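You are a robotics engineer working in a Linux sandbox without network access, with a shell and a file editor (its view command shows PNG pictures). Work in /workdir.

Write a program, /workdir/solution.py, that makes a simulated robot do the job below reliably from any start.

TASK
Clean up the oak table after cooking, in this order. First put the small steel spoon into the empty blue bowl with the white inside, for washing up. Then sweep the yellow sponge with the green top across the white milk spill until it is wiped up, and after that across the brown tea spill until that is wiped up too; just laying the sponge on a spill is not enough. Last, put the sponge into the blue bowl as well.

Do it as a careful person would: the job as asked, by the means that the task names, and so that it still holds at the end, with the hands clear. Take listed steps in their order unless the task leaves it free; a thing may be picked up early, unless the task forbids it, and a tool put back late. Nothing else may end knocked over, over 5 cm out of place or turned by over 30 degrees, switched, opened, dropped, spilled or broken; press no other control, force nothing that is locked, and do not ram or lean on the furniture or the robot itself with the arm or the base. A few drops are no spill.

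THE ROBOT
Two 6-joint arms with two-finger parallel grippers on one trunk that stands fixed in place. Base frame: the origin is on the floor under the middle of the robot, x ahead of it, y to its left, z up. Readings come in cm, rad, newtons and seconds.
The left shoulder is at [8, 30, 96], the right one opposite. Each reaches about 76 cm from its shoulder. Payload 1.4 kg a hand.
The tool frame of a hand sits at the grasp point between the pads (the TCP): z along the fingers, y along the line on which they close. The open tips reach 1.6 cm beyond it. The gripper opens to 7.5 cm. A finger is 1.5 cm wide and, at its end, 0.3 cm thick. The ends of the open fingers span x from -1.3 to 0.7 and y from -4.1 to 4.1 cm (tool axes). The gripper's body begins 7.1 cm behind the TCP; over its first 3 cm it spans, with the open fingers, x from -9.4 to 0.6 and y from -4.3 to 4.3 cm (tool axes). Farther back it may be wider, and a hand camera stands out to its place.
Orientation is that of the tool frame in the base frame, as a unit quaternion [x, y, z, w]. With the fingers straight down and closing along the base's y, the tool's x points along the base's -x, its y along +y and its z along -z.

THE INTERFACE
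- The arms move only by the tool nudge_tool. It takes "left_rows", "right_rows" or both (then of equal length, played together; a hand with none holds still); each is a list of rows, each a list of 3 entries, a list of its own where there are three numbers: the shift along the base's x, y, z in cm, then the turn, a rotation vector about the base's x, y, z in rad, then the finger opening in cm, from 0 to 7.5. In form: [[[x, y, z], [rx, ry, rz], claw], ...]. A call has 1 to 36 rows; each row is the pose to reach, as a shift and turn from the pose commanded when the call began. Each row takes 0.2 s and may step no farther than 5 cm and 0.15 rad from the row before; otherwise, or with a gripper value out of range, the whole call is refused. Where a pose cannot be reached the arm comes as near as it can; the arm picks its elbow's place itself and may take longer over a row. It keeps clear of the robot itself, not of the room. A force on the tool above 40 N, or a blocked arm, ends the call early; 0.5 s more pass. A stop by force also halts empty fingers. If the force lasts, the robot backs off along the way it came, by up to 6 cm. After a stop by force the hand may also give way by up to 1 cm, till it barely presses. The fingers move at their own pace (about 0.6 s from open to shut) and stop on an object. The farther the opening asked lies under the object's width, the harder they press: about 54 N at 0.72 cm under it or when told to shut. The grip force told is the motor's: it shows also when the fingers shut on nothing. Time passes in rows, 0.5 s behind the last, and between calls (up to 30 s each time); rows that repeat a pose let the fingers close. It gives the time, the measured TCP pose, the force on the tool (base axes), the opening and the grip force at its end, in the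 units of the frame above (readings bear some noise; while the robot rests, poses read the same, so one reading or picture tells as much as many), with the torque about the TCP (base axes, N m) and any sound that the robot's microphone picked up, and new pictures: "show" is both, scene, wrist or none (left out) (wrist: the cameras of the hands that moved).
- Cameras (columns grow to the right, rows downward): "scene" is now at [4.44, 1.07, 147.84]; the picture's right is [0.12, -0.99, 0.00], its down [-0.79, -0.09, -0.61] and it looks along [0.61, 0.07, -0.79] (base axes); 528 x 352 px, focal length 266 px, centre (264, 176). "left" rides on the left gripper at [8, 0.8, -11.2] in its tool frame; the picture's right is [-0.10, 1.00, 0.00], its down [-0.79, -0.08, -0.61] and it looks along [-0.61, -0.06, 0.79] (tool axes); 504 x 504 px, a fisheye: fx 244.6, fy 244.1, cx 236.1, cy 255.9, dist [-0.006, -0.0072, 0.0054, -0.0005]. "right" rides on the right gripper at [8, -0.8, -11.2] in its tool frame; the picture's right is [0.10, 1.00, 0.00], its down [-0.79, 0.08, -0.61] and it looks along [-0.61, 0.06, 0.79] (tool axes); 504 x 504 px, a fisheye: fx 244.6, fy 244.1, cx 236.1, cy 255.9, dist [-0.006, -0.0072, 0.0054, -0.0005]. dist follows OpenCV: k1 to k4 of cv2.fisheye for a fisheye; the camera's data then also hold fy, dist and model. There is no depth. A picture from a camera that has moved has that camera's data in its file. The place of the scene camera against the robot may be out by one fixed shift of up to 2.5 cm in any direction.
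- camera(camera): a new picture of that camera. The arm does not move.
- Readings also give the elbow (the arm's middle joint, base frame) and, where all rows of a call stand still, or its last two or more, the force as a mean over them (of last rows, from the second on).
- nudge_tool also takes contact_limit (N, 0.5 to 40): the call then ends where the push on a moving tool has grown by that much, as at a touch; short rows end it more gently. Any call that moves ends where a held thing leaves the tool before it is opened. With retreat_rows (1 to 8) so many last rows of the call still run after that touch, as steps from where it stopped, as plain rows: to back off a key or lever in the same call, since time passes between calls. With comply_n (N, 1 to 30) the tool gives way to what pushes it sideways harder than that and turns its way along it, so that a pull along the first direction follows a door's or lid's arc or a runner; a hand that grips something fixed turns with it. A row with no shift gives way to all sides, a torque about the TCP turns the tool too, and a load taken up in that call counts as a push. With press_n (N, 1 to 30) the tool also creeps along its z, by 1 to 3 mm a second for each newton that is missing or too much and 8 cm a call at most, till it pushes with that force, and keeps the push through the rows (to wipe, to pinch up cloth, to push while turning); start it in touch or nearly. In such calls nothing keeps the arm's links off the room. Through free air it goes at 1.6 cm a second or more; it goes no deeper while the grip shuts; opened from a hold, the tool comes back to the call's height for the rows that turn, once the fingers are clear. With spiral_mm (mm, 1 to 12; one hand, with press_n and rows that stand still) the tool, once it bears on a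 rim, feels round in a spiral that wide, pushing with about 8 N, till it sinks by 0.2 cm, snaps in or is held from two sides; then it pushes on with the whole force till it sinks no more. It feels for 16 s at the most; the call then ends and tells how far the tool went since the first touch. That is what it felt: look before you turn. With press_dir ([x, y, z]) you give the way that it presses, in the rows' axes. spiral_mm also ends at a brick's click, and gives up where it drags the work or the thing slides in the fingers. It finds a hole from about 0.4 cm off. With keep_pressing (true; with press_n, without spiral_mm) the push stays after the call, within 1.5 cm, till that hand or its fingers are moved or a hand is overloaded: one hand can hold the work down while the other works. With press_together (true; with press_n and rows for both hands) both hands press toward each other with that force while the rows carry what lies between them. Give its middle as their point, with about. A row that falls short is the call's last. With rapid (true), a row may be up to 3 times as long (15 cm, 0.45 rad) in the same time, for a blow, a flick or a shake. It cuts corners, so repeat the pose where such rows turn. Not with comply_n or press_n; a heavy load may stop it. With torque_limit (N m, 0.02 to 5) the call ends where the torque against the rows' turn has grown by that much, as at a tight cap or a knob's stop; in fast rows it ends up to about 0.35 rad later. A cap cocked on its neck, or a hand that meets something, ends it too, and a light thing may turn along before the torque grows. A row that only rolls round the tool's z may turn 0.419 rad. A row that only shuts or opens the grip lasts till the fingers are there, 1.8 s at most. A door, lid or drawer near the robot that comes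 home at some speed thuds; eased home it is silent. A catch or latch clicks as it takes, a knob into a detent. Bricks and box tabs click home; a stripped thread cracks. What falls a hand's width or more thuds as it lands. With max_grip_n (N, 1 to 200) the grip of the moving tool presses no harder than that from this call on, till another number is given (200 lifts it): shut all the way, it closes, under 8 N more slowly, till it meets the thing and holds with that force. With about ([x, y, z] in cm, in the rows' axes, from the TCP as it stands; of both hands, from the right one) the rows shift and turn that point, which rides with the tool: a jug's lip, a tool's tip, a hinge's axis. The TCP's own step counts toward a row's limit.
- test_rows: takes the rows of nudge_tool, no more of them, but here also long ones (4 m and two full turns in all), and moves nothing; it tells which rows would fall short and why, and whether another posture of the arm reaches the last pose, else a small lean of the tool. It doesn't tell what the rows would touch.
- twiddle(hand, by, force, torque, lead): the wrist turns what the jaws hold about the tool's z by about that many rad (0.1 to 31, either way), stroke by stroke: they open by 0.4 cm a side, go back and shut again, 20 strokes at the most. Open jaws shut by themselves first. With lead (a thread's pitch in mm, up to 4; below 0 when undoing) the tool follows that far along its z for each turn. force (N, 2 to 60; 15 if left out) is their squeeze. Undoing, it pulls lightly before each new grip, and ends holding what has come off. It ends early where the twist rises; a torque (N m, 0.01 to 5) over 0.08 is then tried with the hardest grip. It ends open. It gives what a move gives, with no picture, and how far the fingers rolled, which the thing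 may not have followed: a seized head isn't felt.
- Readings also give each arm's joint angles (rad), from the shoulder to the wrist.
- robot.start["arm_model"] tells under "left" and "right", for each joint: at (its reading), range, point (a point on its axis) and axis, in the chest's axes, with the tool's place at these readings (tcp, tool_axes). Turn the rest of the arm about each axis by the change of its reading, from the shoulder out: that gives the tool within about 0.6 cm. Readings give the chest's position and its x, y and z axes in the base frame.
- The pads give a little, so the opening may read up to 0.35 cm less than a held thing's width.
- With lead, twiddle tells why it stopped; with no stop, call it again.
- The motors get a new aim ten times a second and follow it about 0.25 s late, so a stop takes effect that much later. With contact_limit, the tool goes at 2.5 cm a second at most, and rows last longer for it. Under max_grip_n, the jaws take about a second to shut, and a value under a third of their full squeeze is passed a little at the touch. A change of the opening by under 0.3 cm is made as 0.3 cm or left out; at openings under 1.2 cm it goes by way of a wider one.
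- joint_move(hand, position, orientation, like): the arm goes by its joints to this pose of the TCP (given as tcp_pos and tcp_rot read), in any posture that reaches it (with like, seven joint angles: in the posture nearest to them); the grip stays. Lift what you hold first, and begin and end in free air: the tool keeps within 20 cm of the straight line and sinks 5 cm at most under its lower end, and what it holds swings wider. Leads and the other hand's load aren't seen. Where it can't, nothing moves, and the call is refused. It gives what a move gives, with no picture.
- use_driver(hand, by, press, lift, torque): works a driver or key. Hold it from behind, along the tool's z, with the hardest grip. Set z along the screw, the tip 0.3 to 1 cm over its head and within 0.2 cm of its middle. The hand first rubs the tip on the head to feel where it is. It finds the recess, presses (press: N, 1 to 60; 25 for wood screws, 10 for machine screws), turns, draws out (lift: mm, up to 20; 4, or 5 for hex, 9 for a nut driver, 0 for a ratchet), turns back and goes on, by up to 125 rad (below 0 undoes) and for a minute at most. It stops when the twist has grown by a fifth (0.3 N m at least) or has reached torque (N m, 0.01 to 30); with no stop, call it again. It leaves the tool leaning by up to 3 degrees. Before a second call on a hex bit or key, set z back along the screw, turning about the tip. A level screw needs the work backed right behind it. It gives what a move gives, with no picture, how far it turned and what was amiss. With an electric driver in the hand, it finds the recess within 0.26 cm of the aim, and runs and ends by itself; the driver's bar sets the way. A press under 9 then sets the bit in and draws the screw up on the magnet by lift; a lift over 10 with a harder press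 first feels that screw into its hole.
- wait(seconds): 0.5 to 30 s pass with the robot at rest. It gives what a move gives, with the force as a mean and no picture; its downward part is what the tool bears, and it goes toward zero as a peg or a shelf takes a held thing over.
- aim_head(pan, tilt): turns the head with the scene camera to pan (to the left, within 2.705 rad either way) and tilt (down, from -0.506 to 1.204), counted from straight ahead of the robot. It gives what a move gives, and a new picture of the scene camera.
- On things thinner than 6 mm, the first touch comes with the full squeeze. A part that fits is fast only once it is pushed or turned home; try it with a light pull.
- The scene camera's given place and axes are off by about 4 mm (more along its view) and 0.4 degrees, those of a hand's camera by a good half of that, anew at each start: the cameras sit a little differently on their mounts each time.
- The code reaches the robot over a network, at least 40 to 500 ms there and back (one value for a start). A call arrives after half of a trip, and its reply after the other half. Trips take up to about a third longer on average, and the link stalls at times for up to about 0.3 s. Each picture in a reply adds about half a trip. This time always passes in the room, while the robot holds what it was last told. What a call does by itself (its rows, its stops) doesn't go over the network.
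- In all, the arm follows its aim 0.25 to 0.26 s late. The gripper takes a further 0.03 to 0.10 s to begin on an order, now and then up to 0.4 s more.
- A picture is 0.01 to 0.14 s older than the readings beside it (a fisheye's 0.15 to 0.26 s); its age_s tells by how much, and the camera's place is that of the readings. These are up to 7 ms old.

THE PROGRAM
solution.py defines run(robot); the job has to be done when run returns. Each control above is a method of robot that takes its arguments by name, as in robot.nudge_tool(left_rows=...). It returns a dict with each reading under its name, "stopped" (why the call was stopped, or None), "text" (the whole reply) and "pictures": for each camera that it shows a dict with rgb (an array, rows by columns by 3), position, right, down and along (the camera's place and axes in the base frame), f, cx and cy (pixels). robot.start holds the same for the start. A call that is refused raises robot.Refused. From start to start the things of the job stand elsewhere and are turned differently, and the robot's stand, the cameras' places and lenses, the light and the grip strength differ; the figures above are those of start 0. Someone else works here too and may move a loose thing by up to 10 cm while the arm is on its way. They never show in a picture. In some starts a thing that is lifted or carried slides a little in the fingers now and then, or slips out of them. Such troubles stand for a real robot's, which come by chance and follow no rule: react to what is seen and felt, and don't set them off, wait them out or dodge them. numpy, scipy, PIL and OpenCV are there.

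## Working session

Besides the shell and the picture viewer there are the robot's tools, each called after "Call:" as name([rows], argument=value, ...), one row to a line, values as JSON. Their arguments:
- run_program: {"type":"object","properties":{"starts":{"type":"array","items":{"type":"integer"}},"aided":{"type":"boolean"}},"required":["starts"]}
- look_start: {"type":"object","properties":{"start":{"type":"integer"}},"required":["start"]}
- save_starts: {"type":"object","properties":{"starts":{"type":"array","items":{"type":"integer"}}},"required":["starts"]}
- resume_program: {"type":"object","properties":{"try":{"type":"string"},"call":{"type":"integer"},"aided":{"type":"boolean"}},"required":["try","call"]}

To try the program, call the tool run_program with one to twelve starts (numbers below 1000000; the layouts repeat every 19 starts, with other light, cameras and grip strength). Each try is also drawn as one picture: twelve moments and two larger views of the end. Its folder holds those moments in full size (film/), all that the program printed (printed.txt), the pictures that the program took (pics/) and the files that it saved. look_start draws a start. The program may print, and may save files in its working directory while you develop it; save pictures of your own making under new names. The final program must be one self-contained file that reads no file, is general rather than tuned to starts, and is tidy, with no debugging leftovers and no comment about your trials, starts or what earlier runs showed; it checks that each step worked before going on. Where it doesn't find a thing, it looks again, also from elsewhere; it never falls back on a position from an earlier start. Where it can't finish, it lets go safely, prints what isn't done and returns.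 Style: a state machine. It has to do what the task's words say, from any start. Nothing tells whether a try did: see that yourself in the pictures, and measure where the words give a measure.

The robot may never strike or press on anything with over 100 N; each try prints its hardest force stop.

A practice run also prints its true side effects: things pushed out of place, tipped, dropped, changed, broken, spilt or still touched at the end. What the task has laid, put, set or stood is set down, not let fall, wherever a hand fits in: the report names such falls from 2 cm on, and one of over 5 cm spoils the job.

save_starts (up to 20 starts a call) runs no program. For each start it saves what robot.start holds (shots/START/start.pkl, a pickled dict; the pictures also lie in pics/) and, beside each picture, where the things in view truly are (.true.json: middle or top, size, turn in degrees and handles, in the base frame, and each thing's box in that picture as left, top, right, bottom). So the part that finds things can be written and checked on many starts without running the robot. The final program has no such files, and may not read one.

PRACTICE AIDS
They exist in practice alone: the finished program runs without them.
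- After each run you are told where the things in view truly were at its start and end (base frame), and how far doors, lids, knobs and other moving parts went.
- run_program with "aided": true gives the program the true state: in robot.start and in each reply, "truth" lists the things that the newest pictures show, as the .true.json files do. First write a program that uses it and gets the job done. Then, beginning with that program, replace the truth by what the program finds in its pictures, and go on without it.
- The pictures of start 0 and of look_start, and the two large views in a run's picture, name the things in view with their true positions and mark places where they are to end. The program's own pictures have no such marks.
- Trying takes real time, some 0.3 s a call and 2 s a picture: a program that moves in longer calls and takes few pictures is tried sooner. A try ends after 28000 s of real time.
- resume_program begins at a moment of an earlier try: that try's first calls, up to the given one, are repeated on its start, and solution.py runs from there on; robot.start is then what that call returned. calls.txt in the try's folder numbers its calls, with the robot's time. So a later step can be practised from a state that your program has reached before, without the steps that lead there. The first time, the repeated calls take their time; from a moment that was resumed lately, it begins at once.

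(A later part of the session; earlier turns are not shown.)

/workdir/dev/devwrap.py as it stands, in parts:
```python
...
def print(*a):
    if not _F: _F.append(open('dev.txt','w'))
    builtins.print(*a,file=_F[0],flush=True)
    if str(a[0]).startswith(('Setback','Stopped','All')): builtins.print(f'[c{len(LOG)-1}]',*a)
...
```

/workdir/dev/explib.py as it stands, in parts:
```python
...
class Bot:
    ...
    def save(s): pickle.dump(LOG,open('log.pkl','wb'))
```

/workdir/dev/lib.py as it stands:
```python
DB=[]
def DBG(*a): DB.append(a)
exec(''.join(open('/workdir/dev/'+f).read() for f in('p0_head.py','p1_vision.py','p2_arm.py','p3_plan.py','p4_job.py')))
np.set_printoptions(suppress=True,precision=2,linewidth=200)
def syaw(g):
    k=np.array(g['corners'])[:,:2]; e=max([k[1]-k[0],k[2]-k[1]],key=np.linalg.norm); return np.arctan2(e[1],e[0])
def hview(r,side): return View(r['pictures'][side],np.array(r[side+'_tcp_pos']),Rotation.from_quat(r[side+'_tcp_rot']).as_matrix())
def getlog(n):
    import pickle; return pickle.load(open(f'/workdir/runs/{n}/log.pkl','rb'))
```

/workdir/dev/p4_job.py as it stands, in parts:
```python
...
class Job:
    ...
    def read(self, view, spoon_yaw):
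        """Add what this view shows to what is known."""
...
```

```bash
cd /workdir/dev; awk '/STATE survey call/{n++} n==2||n==3' ../runs/016_start44/dev.txt | cut -c1-150 | head -120
```

```text
STATE survey call 30 spoon
    c31 t63.5 r n10 d[-24.2 -11.3   4.1] -> [ 27.9  -44.93 102.64] h-29 l16 F[0.6, 0.5, -1.2] op2.82 g0.0  
  # bowl score 1.0
  # dark area 13.06
  # spoon score 0.39
  seen bowl [ 56.43 -35.5 ] -9   err [ 0.53 -0.8 ] z88.4
  seen sponge [52.21  4.01] 146   err [ 1.51 -1.19] z86.6
  seen spoon [ 56.43 -35.5 ] 170  in err [ 3.43 -1.4 ] z89.6
  spills {'milk': array([62.93, 11.5 ]), 'tea': array([67.39, -4.53])} left {'milk': array([], dtype=float64), 'tea': array([], dtype=float64)} drift 
  hold sponge left turn 3.1 lean 35 True
STATE pick call 32 milk
    c33 t71.0 l n17 d[ 22.2 -39.2  -7.9] -> [50.26  6.   95.99] h-34 l36 F[-0.1, 0.0, 0.9] op7.51 g0.0  
  look c34 sponge [50.48  6.11] 144 moved 1.1 tilt [-2.8 -4.1] rise 0.1 misfit 0.4 err [-0.22  0.91] z86.6
    c35 t72.9 l n3 d[-0.8  0.8 -1.7] -> [49.39  6.51 93.54] h-35 l34 F[4.0, -1.3, 2.3] op7.51 g0.1  
    c36 t73.9 l n1 d[ 0.1  0.3 -0.9] -> [49.46  6.89 92.29] h-36 l35 F[5.9, -3.3, 2.1] op7.51 g0.0  
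    c37 t75.0 l n2 d[ 0.  -0.1 -1.3] -> [49.56  6.8  91.26] h-36 l36 F[2.9, -1.4, 1.0] op7.51 g0.0  
  look c38 sponge [50.43  6.34] 145 moved 0.2 tilt [-2.3 -3.5] rise 0.3 misfit 0.4 err [-0.27  1.14] z86.6
STATE grip call 38 milk
    c39 t76.7 l n2 d[-0.1  0.2 -1.7] -> [49.54  6.88 90.2 ] h-36 l36 F[0.6, -0.7, 2.4] op7.51 g0.1  
    c40 t78.0 l n3 d[-0.1  0.2 -2.4] -> [49.43  7.04 87.83] h-36 l35 F[-1.9, 1.7, 1.1] op7.51 g0.1  
    c41 t80.3 l n8 P d[0 0 0] -> [49.47  6.98 85.97] h-36 l35 F[0.3, 0.3, 6.5] op7.51 g0.1  
    c42 t81.5 l n2 d[0.  0.  1.3] -> [49.47  7.02 86.04] h-36 l35 F[-1.7, 0.2, -0.8] op7.51 g0.1  
    c43 t82.6 l n2 d[0.  0.  0.7] -> [49.17  7.16 86.1 ] h-36 l34 F[-1.2, 0.8, -2.1] op7.51 g0.0  
    c44 t83.7 l n2 d[0.  0.  0.7] -> [49.13  7.19 86.46] h-36 l33 F[0.3, 0.7, -2.4] op7.51 g0.1  
    c45 t88.7 l n12 d[0 0 0] -> [49.18  7.15 86.83] h-35 l34 F[2.6, -0.8, -1.7] op4.93 g4.8  
    c46 t90.0 l n3 d[0.  0.  3.2] -> [49.15  7.26 89.64] h-35 l34 F[-0.4, 0.2, -2.4] op4.93 g5.0  
STATE wipe call 46 milk
    c47 t92.8 l n10 d[15.1 13.1  0.1] -> [64.97 20.12 91.89] h-30 l37 F[2.6, -0.4, 2.6] op4.93 g5.2  
    c48 t94.1 l n3 d[-0.7  0.3 -2.2] -> [63.91 20.29 88.94] h-30 l34 F[2.2, -1.1, 1.1] op4.93 g5.2  
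    c49 t95.2 l n2 d[ 0.4  0.1 -0.9] -> [64.18 20.47 88.06] h-30 l35 F[4.3, -1.9, 3.4] op4.93 g5.2  
    c50 t97.5 l n8 P d[0 0 0] -> [64.46 20.46 86.52] h-30 l36 F[2.7, -0.8, 2.0] op4.93 g4.9  
    c51 t104.3 l n30 P d[0.6 1.1 0. ] -> [65.6  18.15 85.84] h-34 l41 F[-7.7, -2.8, 5.2] op4.39 g6.4  
    c52 t105.6 l n3 d[0.  0.  3.2] -> [65.24 21.03 86.58] h-31 l37 F[-10.2, -0.5, -0.3] op4.39 g6.8  
    c53 t106.9 l n3 d[0. 0. 2.] -> [64.72 21.39 87.33] h-30 l35 F[-9.7, -0.6, -3.5] op4.39 g6.6  
    c54 t108.1 l n2 d[0.  0.  1.2] -> [64.77 21.41 88.41] h-30 l35 F[-10.8, 1.3, -2.4] op4.39 g5.7  
    c55 t110.6 l n9 d[ -9.6 -13.6   1.3] -> [55.14  8.23 89.1 ] h-30 l34 F[5.9, -1.9, 0.1] op4.39 g6.3  
    c56 t111.7 l n2 d[ 0.  -0.4 -1.1] -> [55.41  7.98 88.41] h-30 l35 F[6.6, -1.9, 0.8] op4.39 g5.8  
    c57 t114.1 l n8 P d[0 0 0] -> [55.47  7.9  86.93] h-30 l36 F[-4.7, 2.2, 0.7] op4.39 g6.6  
    c58 t120.8 l n30 P d[-0.6 -1.1  0. ] -> [59.21  9.23 85.9 ] h-24 l44 F[6.7, 3.8, 6.6] op3.94 g5.8  
    c59 t122.1 l n3 d[0.  0.  3.2] -> [56.73  7.47 86.23] h-28 l40 F[1.2, 1.7, -0.1] op3.98 g7.4  
    c60 t123.4 l n3 d[0.  0.  2.4] -> [54.93  7.17 86.9 ] h-29 l36 F[-0.2, 1.3, -2.6] op3.98 g7.1  
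    c61 t124.8 l n3 d[0.  0.  1.7] -> [54.66  7.03 88.17] h-29 l35 F[0.5, 0.0, -2.3] op3.98 g6.2  
    c62 t127.3 l n9 d[10.5 12.6  1.5] -> [65.48 19.15 92.23] h-30 l38 F[4.1, -1.1, 3.1] op3.94 g6.8  
    c63 t128.6 l n3 d[-0.3  0.5 -2.5] -> [64.88 19.49 89.07] h-30 l35 F[-4.6, 0.0, 0.0] op3.94 g6.6  
    c64 t129.8 l n2 d[ 0.8  0.1 -1.1] -> [65.47 19.68 87.66] h-30 l35 F[2.7, -0.7, 0.7] op3.94 g6.8  
    c65 t132.1 l n8 P d[0 0 0] -> [65.87 19.62 86.47] h-30 l36 F[2.6, -1.2, 4.1] op3.98 g7.3  
    c66 t138.8 l n30 P d[0.4 1.2 0. ] -> [67.17 17.73 85.77] h-33 l41 F[-12.4, -2.1, 4.1] op3.98 g7.5  
    c67 t140.1 l n3 d[0.  0.  3.2] -> [66.76 19.81 86.44] h-31 l38 F[-5.9, -0.6, 0.6] op3.98 g7.4  
    c68 t141.4 l n3 d[0. 0. 2.] -> [66.08 20.43 87.34] h-30 l35 F[1.8, -0.4, 0.1] op3.98 g6.6  
    c69 t142.6 l n2 d[0.  0.  1.1] -> [65.81 20.68 87.67] h-30 l34 F[11.5, -2.1, -1.1] op3.98 g6.9  
STATE set_down call 69 tea
    c70 t145.9 l n11 d[-16.4  -9.5   2. ] -> [49.08 12.02 89.01] h20 l35 F[-3.3, 2.8, -3.4] op3.98 g6.3  
    c71 t147.0 l n2 d[ 0.3 -0.8 -1. ] -> [49.68 10.9  89.13] h20 l36 F[1.0, -0.4, 0.8] op3.94 g7.3  
    c72 t149.3 l n8 P d[0 0 0] -> [49.99 10.68 87.46] h20 l37 F[3.5, -1.5, 1.5] op3.94 g6.7  
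    c73 t151.2 l n5 d[0 0 0] -> [49.94 10.73 87.4 ] h20 l36 F[-0.5, 1.2, 1.0] op7.45 g0.0  
    c74 t153.4 l n7 d[0. 0. 6.] -> [49.63 10.71 91.97] h20 l35 F[1.0, -1.8, -1.8] op7.45 g0.0  
STATE survey call 74 tea
    c75 t157.5 l n17 d[-21.6  34.3  11. ] -> [ 28.23  44.66 103.42] h29 l17 F[0.1, -0.9, -1.3] op7.45 g0.1  
  # bowl score 1.0
  # dark area 8.62
  # spoon score 0.42
  seen bowl [ 56.43 -35.5 ] -1   err [ 0.53 -0.8 ] z88.4
  seen sponge [53.5   9.87] 21   err [ 1.3  -1.23] z86.6
  seen spoon [ 56.43 -35.5 ] 170  in err [ 3.23 -1.4 ] z89.6
  spills {'milk': array([62.93, 11.5 ]), 'tea': array([67.39, -4.53])} left {'milk': array([1.24], dtype=float32), 'tea': array([], dtype=float64)} dr
  hold sponge left turn 0.0 lean 35 True
STATE pick call 76 milk
    c77 t164.8 l n16 d[ 22.7 -33.6  -8.4] -> [51.02 11.33 96.03] h20 l36 F[1.9, -0.8, 1.9] op7.45 g0.2  
  look c78 sponge [51.6  11.52] 19 moved 0.4 tilt [-0.7 -4.9] rise -0.1 misfit 0.5 err [-0.6   0.42] z86.6
    c79 t166.5 l n2 d[-0.6 -0.2 -1.7] -> [50.35 11.31 93.98] h20 l35 F[2.9, -0.8, 1.0] op7.45 g0.0  
    c80 t167.7 l n2 d[ 0.1 -0.2 -1.3] -> [50.59 11.04 93.11] h20 l36 F[4.4, -2.5, 2.1] op7.45 g0.0  
    c81 t169.0 l n3 d[-0.1  0.1 -2.1] -> [50.35 11.1  90.9 ] h19 l35 F[-5.5, 3.6, 0.3] op7.45 g0.0  
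  look c82 sponge [51.49 11.35] 19 moved 0.2 tilt [-1.4 -4.1] rise 0.2 misfit 0.7 err [-0.71  0.25] z86.6
STATE grip call 82 milk
    c83 t170.7 l n2 d[-0.  -0.2 -1.6] -> [50.42 10.88 89.49] h19 l35 F[1.1, 0.2, 2.0] op7.45 g0.1  
    c84 t171.8 l n2 d[-0.1  0.1 -1.7] -> [50.38 10.86 87.81] h19 l35 F[0.6, 0.7, 1.7] op7.45 g0.1  
    c85 t174.1 l n8 P d[0 0 0] -> [50.41 10.86 86.32] h19 l35 F[1.7, -0.2, 5.4] op7.48 g0.1  
    c86 t175.3 l n2 d[0.  0.  1.3] -> [50.3  10.96 86.37] h19 l35 F[-2.3, 1.8, -0.6] op7.45 g0.1  
    c87 t176.4 l n2 d[0.  0.  0.7] -> [50.03 11.07 86.56] h19 l34 F[1.5, 0.0, -2.1] op7.45 g0.1  
    c88 t177.5 l n2 d[0.  0.  0.6] -> [50.06 11.04 86.88] h19 l34 F[1.4, -0.7, -1.9] op7.45 g0.1  
    c89 t182.1 l n12 d[0 0 0] -> [50.12 10.96 87.2 ] h19 l34 F[-0.3, 0.1, -0.6] op4.9 g4.4  
    c90 t183.9 l n3 d[0.  0.  3.2] -> [50.06 11.04 90.14] h19 l34 F[0.7, -0.1, -0.7] op4.59 g5.0  
STATE wipe call 90 milk
    c91 t186.7 l n10 d[ 6.3 -4.1 -0.4] -> [56.31  6.8  90.84] h-30 l36 F[-4.1, 0.9, -0.5] op4.59 g5.4  
    c92 t187.8 l n2 d[ 0.1  0.2 -1.4] -> [56.44  6.78 89.62] h-30 l35 F[-6.4, 3.9, -1.3] op4.59 g4.9  
    c93 t189.1 l n2 d[-0.   0.2 -1.6] -> [56.62  6.97 88.23] h-30 l35 F[0.5, 0.2, 1.1] op4.59 g5.0  
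    c94 t191.5 l n8 P d[0 0 0] -> [56.79  6.91 86.89] h-30 l36 F[-0.1, -0.2, 2.8] op4.59 g6.5  
    c95 t198.2 l n30 P d[-0.6 -1.1  0. ] -> [60.33  8.33 85.96] h-26 l43 F[6.6, 2.5, 6.2] op4.18 g6.2  
    c96 t199.6 l n3 d[0.  0.  3.2] -> [58.04  6.78 86.43] h-28 l39 F[0.7, 2.3, 0.7] op4.22 g7.3  
    c97 t200.9 l n3 d[0.  0.  2.2] -> [56.58  6.52 87.07] h-30 l36 F[1.9, 0.0, -1.8] op4.18 g6.5  
    c98 t202.0 l n2 d[0.  0.  1.6] -> [55.81  6.68 87.68] h-30 l33 F[-1.0, 0.9, -2.4] op4.18 g5.9  
    c99 t204.6 l n9 d[ 6.9 14.4  2. ] -> [62.71 20.66 91.49] h-29 l37 F[-13.5, 0.8, -3.0] op4.18 g6.5  
    c100 t205.7 l n2 d[ 0.   0.5 -1.8] -> [62.62 20.79 90.01] h-30 l35 F[-2.8, 0.0, 0.1] op4.18 g6.3  
    c101 t206.8 l n2 d[ 0.1  0.3 -1. ] -> [62.9  20.97 89.2 ] h-30 l35 F[6.4, -1.3, 2.1] op4.18 g5.9  
    c102 t207.9 l n2 d[-0.2  0.1 -1.2] -> [62.78 21.22 87.88] h-30 l35 F[1.1, -0.2, 1.9] op4.18 g5.8  
    c103 t210.3 l n8 P d[0 0 0] -> [63.09 21.2  86.73] h-30 l36 F[-4.1, -0.1, 3.0] op4.22 g7.0  
    c104 t217.0 l n30 P d[0.6 1.1 0. ] -> [64.83 19.49 85.84] h-32 l42 F[-12.4, -2.9, 4.8] op4.22 g7.3  
    c105 t218.3 l n3 d[0.  0.  3.2] -> [64.24 21.25 86.56] h-31 l38 F[-4.5, -1.4, 1.5] op4.22 g6.6  
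    c106 t219.7 l n3 d[0. 0. 2.] -> [63.62 21.8  87.01] h-30 l36 F[-2.5, 0.2, -1.2] op4.18 g6.5  
    c107 t220.8 l n2 d[0.  0.  1.5] -> [63.13 22.23 87.77] h-30 l34 F[-1.6, -0.2, -2.6] op4.18 g6.3  
    c108 t223.4 l n9 d[ -5.3 -16.1   1.9] -> [57.91  6.66 89.57] h-30 l35 F[0.9, -0.7, -0.9] op4.18 g6.7  
    c109 t224.5 l n2 d[-0.1 -0.5 -1.6] -> [58.05  6.26 88.77] h-30 l36 F[7.1, -2.7, 1.0] op4.18 g6.0  
    c110 t226.8 l n8 P d[0 0 0] -> [58.14  6.16 87.37] h-30 l37 F[1.3, 0.1, 1.5] op4.18 g6.2  
    c111 t233.6 l n30 P d[-0.6 -1.1  0. ] -> [61.83  7.12 85.9 ] h-25 l45 F[6.9, 1.9, 5.2] op4.18 g6.7  
    c112 t234.9 l n3 d[0.  0.  3.2] -> [59.55  5.59 86.3 ] h-28 l41 F[-2.1, 2.9, 1.2] op4.22 g7.3  
    c113 t236.2 l n3 d[0.  0.  2.3] -> [58.22  5.45 86.88] h-29 l38 F[2.4, 0.7, -0.6] op4.18 g6.3  
    c114 t237.6 l n3 d[0.  0.  1.7] -> [57.22  5.35 87.53] h-30 l35 F[-0.6, 0.4, -2.8] op4.18 g6.2  
    c115 t238.7 l n2 d[0.  0.  1.1] -> [57.24  5.34 88.44] h-30 l35 F[-0.2, 0.9, -3.0] op4.18 g5.8  
STATE set_down call 115 tea
    c116 t241.1 l n7 d[-4.1 -1.8  1.3] -> [53.12  3.15 90.35] h-1 l36 F[-0.9, 1.5, -2.0] op4.18 g5.9  
    c117 t242.2 l n2 d[ 0.   0.4 -1.2] -> [53.24  3.37 90.01] h-0 l36 F[3.1, -2.8, 0.8] op4.18 g6.1  
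    c118 t243.6 l n3 d[-0.1  0.2 -2. ] -> [53.32  3.4  88.86] h0 l36 F[0.4, -0.2, 2.6] op4.18 g6.1  
    c119 t245.9 l n8 P d[0 0 0] -> [53.37  3.36 87.04] h0 l36 F[-2.0, 0.1, 3.0] op4.18 g6.9  
    c120 t247.8 l n5 d[0 0 0] -> [53.29  3.39 86.49] h0 l36 F[-1.8, 0.7, 0.5] op7.48 g0.1  
    c121 t250.0 l n7 d[0. 0. 6.] -> [53.11  3.62 90.6 ] h0 l35 F[0.3, -0.2, -2.1] op7.48 g0.0  
```

```bash
cd /workdir/dev; cat sp.py; python3 - <<'E'
from lib import *
from PIL import Image
L=getlog('016_start44')
ims=[]
for i,(tag,r) in enumerate(L):
    p=(r.get('pictures') or {}).get('scene')
    if p is not None and tag=='survey':
        ims.append(cv2.resize(p['rgb'][90:210,170:330],None,fx=3,fy=3,interpolation=cv2.INTER_CUBIC)); print(i)
Image.fromarray(np.vstack([np.hstack(ims[:3]),np.hstack(ims[3:6])])).save('/tmp/a.png')
E
```

```text
# before/after top views of the spills at every survey
from ds import *; from common import top; import cv2,sys,re
rows=[]
for pat in sys.argv[1:]:
  for n,L,T in logs(pat):
    txt=open(f'/workdir/runs/{n}/dev.txt').read(); m=re.search(r"'milk': array\(\[(.*?)\]\), 'tea': array\(\[(.*?)\]\)",txt)
    if not m: continue
    c=(np.array(eval(m.group(1)))+np.array(eval(m.group(2))))/2
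    S=[r['pictures']['scene'] for t,r in L if t=='survey' and 'scene' in (r.get('pictures') or {})]
    ims=[top(p,c[0]-8,c[0]+8,c[1]-15,c[1]+15,85,0.1)[:158,:298].copy() for p in (S[0],S[-1])]
    cv2.putText(ims[0],n,(2,12),0,0.45,(255,255,0)); rows.append(np.hstack(ims))
if len(rows)%2: rows.append(rows[0]*0)
cv2.imwrite('/tmp/a.png',np.vstack([np.hstack(rows[k:k+2]) for k in range(0,len(rows),2)])[...,::-1])
3
32
76
123
172
199
```

View /tmp/a.png

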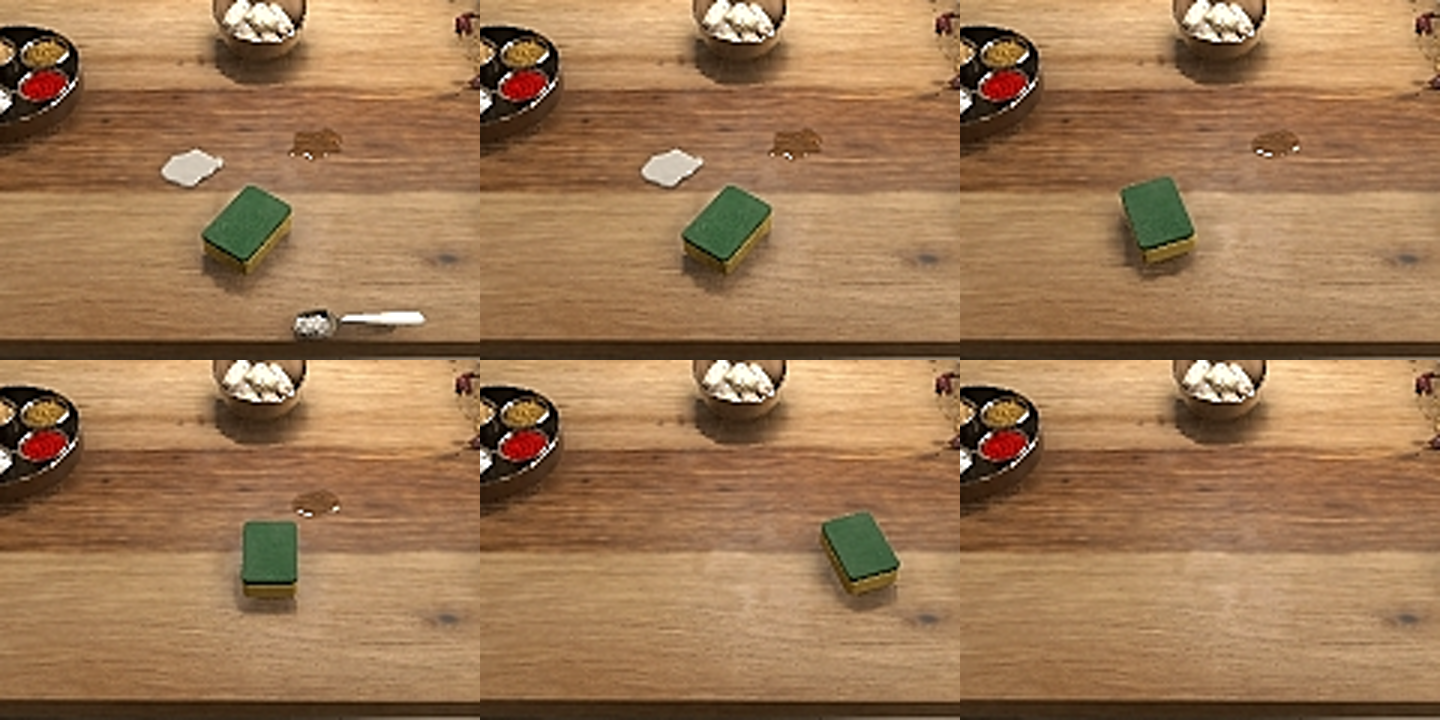

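```bash
cd /workdir/dev; cat > t21.py <<'E'
from lib import *; import glob,os,re
for d in sorted(glob.glob('/workdir/runs/0*_start*')):
    n=os.path.basename(d)
    if n[:3] not in('009','010','016'): continue
    L=getlog(n); txt=open(d+'/dev.txt').read().split('\n')
    touch=None;rise=None;state=None;out=[]
    for l in txt:
        if l.startswith('STATE'): state=l.split()[1]
        m=re.match(r'\s+c(\d+) t\S+ (\w) n\d+( P)? ',l)
        if m: 
            side={'l':'left','r':'right'}[m.group(2)]; last=int(m.group(1))
            if state=='grip' and m.group(3): touch=L[last][1][side+'_tcp_pos'][2]-86.6
            if state=='grip' and ' n12 ' in l or state=='grip' and ' n5 ' in l: closez=L[last][1][side+'_tcp_pos'][2]
        m=re.match(r'\s+look c(\d+) (\w+) .* tilt (\[.*?\]) rise (\S+)',l)
        if m and m.group(2)!='bowl': rise=float(m.group(4)); name=m.group(2); tl=m.group(3)
        if m and m.group(2)=='bowl':
            r=L[int(m.group(1))][1]; t=[t for t in r.get('truth') or [] if t['name']=='sponge']
            z=L[last][1][side+'_tcp_pos'][2]
            true=(t[0]['centre'][2]-86.6-(z-closez)) if t and name=='sponge' else np.nan
            out.append(f'{name} {side[0]} touch {-touch:+.1f} pickrise {rise:+.1f} bowlrise {float(m.group(4)):+.1f} change {true:+.1f} tilt {tl}>{m.group(3)}')
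    for o in out: print(n[:3],n[9:],o)
E
python3 t21.py
```

```text
Traceback (most recent call last):
  File "/workdir/dev/t21.py", line 20, in <module>
    out.append(f'{name} {side[0]} touch {-touch:+.1f} pickrise {rise:+.1f} bowlrise {float(m.group(4)):+.1f} change {true:+.1f} tilt {tl}>{m.group(3)}')
                                         ^^^^^^
TypeError: bad operand type for unary -: 'NoneType'
```

```bash
cd /workdir/dev; sed -i "s/touch=None;rise/touch=np.nan;closez=np.nan;rise/; s/not in('009','010','016')/not in('010','016')/" t21.py; python3 t21.py
```

```text
010 40 spoon r touch +nan pickrise -0.9 bowlrise -0.5 change +nan tilt [ 2.4 -5.4]>[ 2.6 -0.7]
010 40 sponge r touch +nan pickrise -0.6 bowlrise -0.4 change +nan tilt [0.8 0. ]>[1.9 0.1]
010 41 spoon r touch +nan pickrise -0.3 bowlrise -0.0 change +nan tilt [-1.  -0.1]>[3.6 0.3]
010 41 sponge r touch +nan pickrise -0.6 bowlrise -0.0 change +nan tilt [1.4 0.5]>[3.6 0. ]
010 42 spoon r touch +nan pickrise -1.0 bowlrise -0.1 change +nan tilt [-0.9 -2.1]>[-1.2  2.2]
010 42 sponge r touch +nan pickrise -0.6 bowlrise -0.1 change +nan tilt [-2.8  0. ]>[-2.1  2.7]
010 43 spoon r touch +nan pickrise -0.5 bowlrise +0.4 change +nan tilt [-2.1 -2.9]>[ 0.5 -4.1]
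010 43 sponge r touch +nan pickrise +0.5 bowlrise +0.8 change +nan tilt [ 1.1 -5.6]>[-1.2 -4. ]
010 44 spoon r touch +nan pickrise -0.6 bowlrise +0.5 change +nan tilt [ 2.  -0.7]>[ 0.6 -2.3]
010 44 sponge r touch +nan pickrise +0.2 bowlrise +0.4 change +nan tilt [ 1.5 -3.7]>[-0.1 -1.2]
010 47 spoon r touch +nan pickrise -0.7 bowlrise +0.0 change +nan tilt [ 1.2 -3.6]>[2.7 0.8]
010 47 sponge r touch +nan pickrise -0.6 bowlrise -0.0 change +nan tilt [0.6 1. ]>[2.6 0.1]
010 48 spoon r touch +nan pickrise -0.9 bowlrise +0.3 change +nan tilt [-4.5 -2.6]>[ 2.  -1.2]
010 48 sponge r touch +nan pickrise -0.2 bowlrise +0.3 change +nan tilt [ 0.2 -1.7]>[ 1.8 -1.3]
010 49 spoon r touch +nan pickrise -0.5 bowlrise -0.1 change +nan tilt [-2.2 -1.9]>[ 2.2 -1.5]
010 49 sponge r touch +nan pickrise -0.6 bowlrise -0.1 change +nan tilt [ 1.4 -3. ]>[ 2.2 -1.3]
010 50 spoon r touch +nan pickrise -1.6 bowlrise -0.4 change +nan tilt [-4.  -3.2]>[ 0.3 -1.2]
010 50 sponge r touch +nan pickrise -0.9 bowlrise -0.4 change +nan tilt [-0.6 -1.4]>[ 0.2 -1.7]
010 52 spoon r touch +nan pickrise -1.1 bowlrise -0.6 change +nan tilt [ 1.3 -0.3]>[1.7 0.5]
010 52 sponge r touch +nan pickrise -1.1 bowlrise -0.6 change +nan tilt [ 1.8 -1. ]>[2.2 0.6]
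016 43 spoon r touch +0.2 pickrise -0.2 bowlrise +0.5 change +nan tilt [-1.2 -3. ]>[ 0.2 -3.8]
016 43 sponge r touch +0.6 pickrise +0.4 bowlrise +0.5 change +0.2 tilt [ 1.8 -4.3]>[-3.3  1.8]
016 44 spoon r touch -0.0 pickrise +0.8 bowlrise +0.4 change +nan tilt [-1.3 -1.1]>[ 0.6 -2.6]
016 44 sponge r touch +0.4 pickrise +0.1 bowlrise +0.4 change +0.0 tilt [ 1.8 -3.7]>[ 0.6 -1.8]
016 47 spoon r touch -0.2 pickrise +0.4 bowlrise -0.0 change +nan tilt [1.7 4.5]>[2.1 0.3]
016 47 sponge r touch -0.5 pickrise -0.6 bowlrise -0.1 change +0.3 tilt [0.5 1. ]>[2.4 0.3]
016 51 spoon r touch -0.2 pickrise +0.4 bowlrise -0.2 change +nan tilt [-4.1 -1.7]>[-2.2 -1.1]
016 51 sponge r touch -0.0 pickrise -0.7 bowlrise -0.1 change -0.1 tilt [-2.4 -3.7]>[-2.1 -0.7]
016 52 spoon r touch -0.3 pickrise -0.6 bowlrise -0.5 change +nan tilt [-0.4 -0.1]>[1.6 0.7]
016 52 sponge r touch -0.5 pickrise -1.1 bowlrise -0.6 change -0.0 tilt [ 1.9 -0.8]>[2.4 1. ]
016 53 spoon r touch -0.4 pickrise +0.1 bowlrise -1.2 change +nan tilt [ 1.6 -2.3]>[0.2 3.8]
016 53 sponge r touch -2.0 pickrise -1.7 bowlrise +0.6 change -0.3 tilt [-3.9  5.1]>[-10.6   4.2]
```

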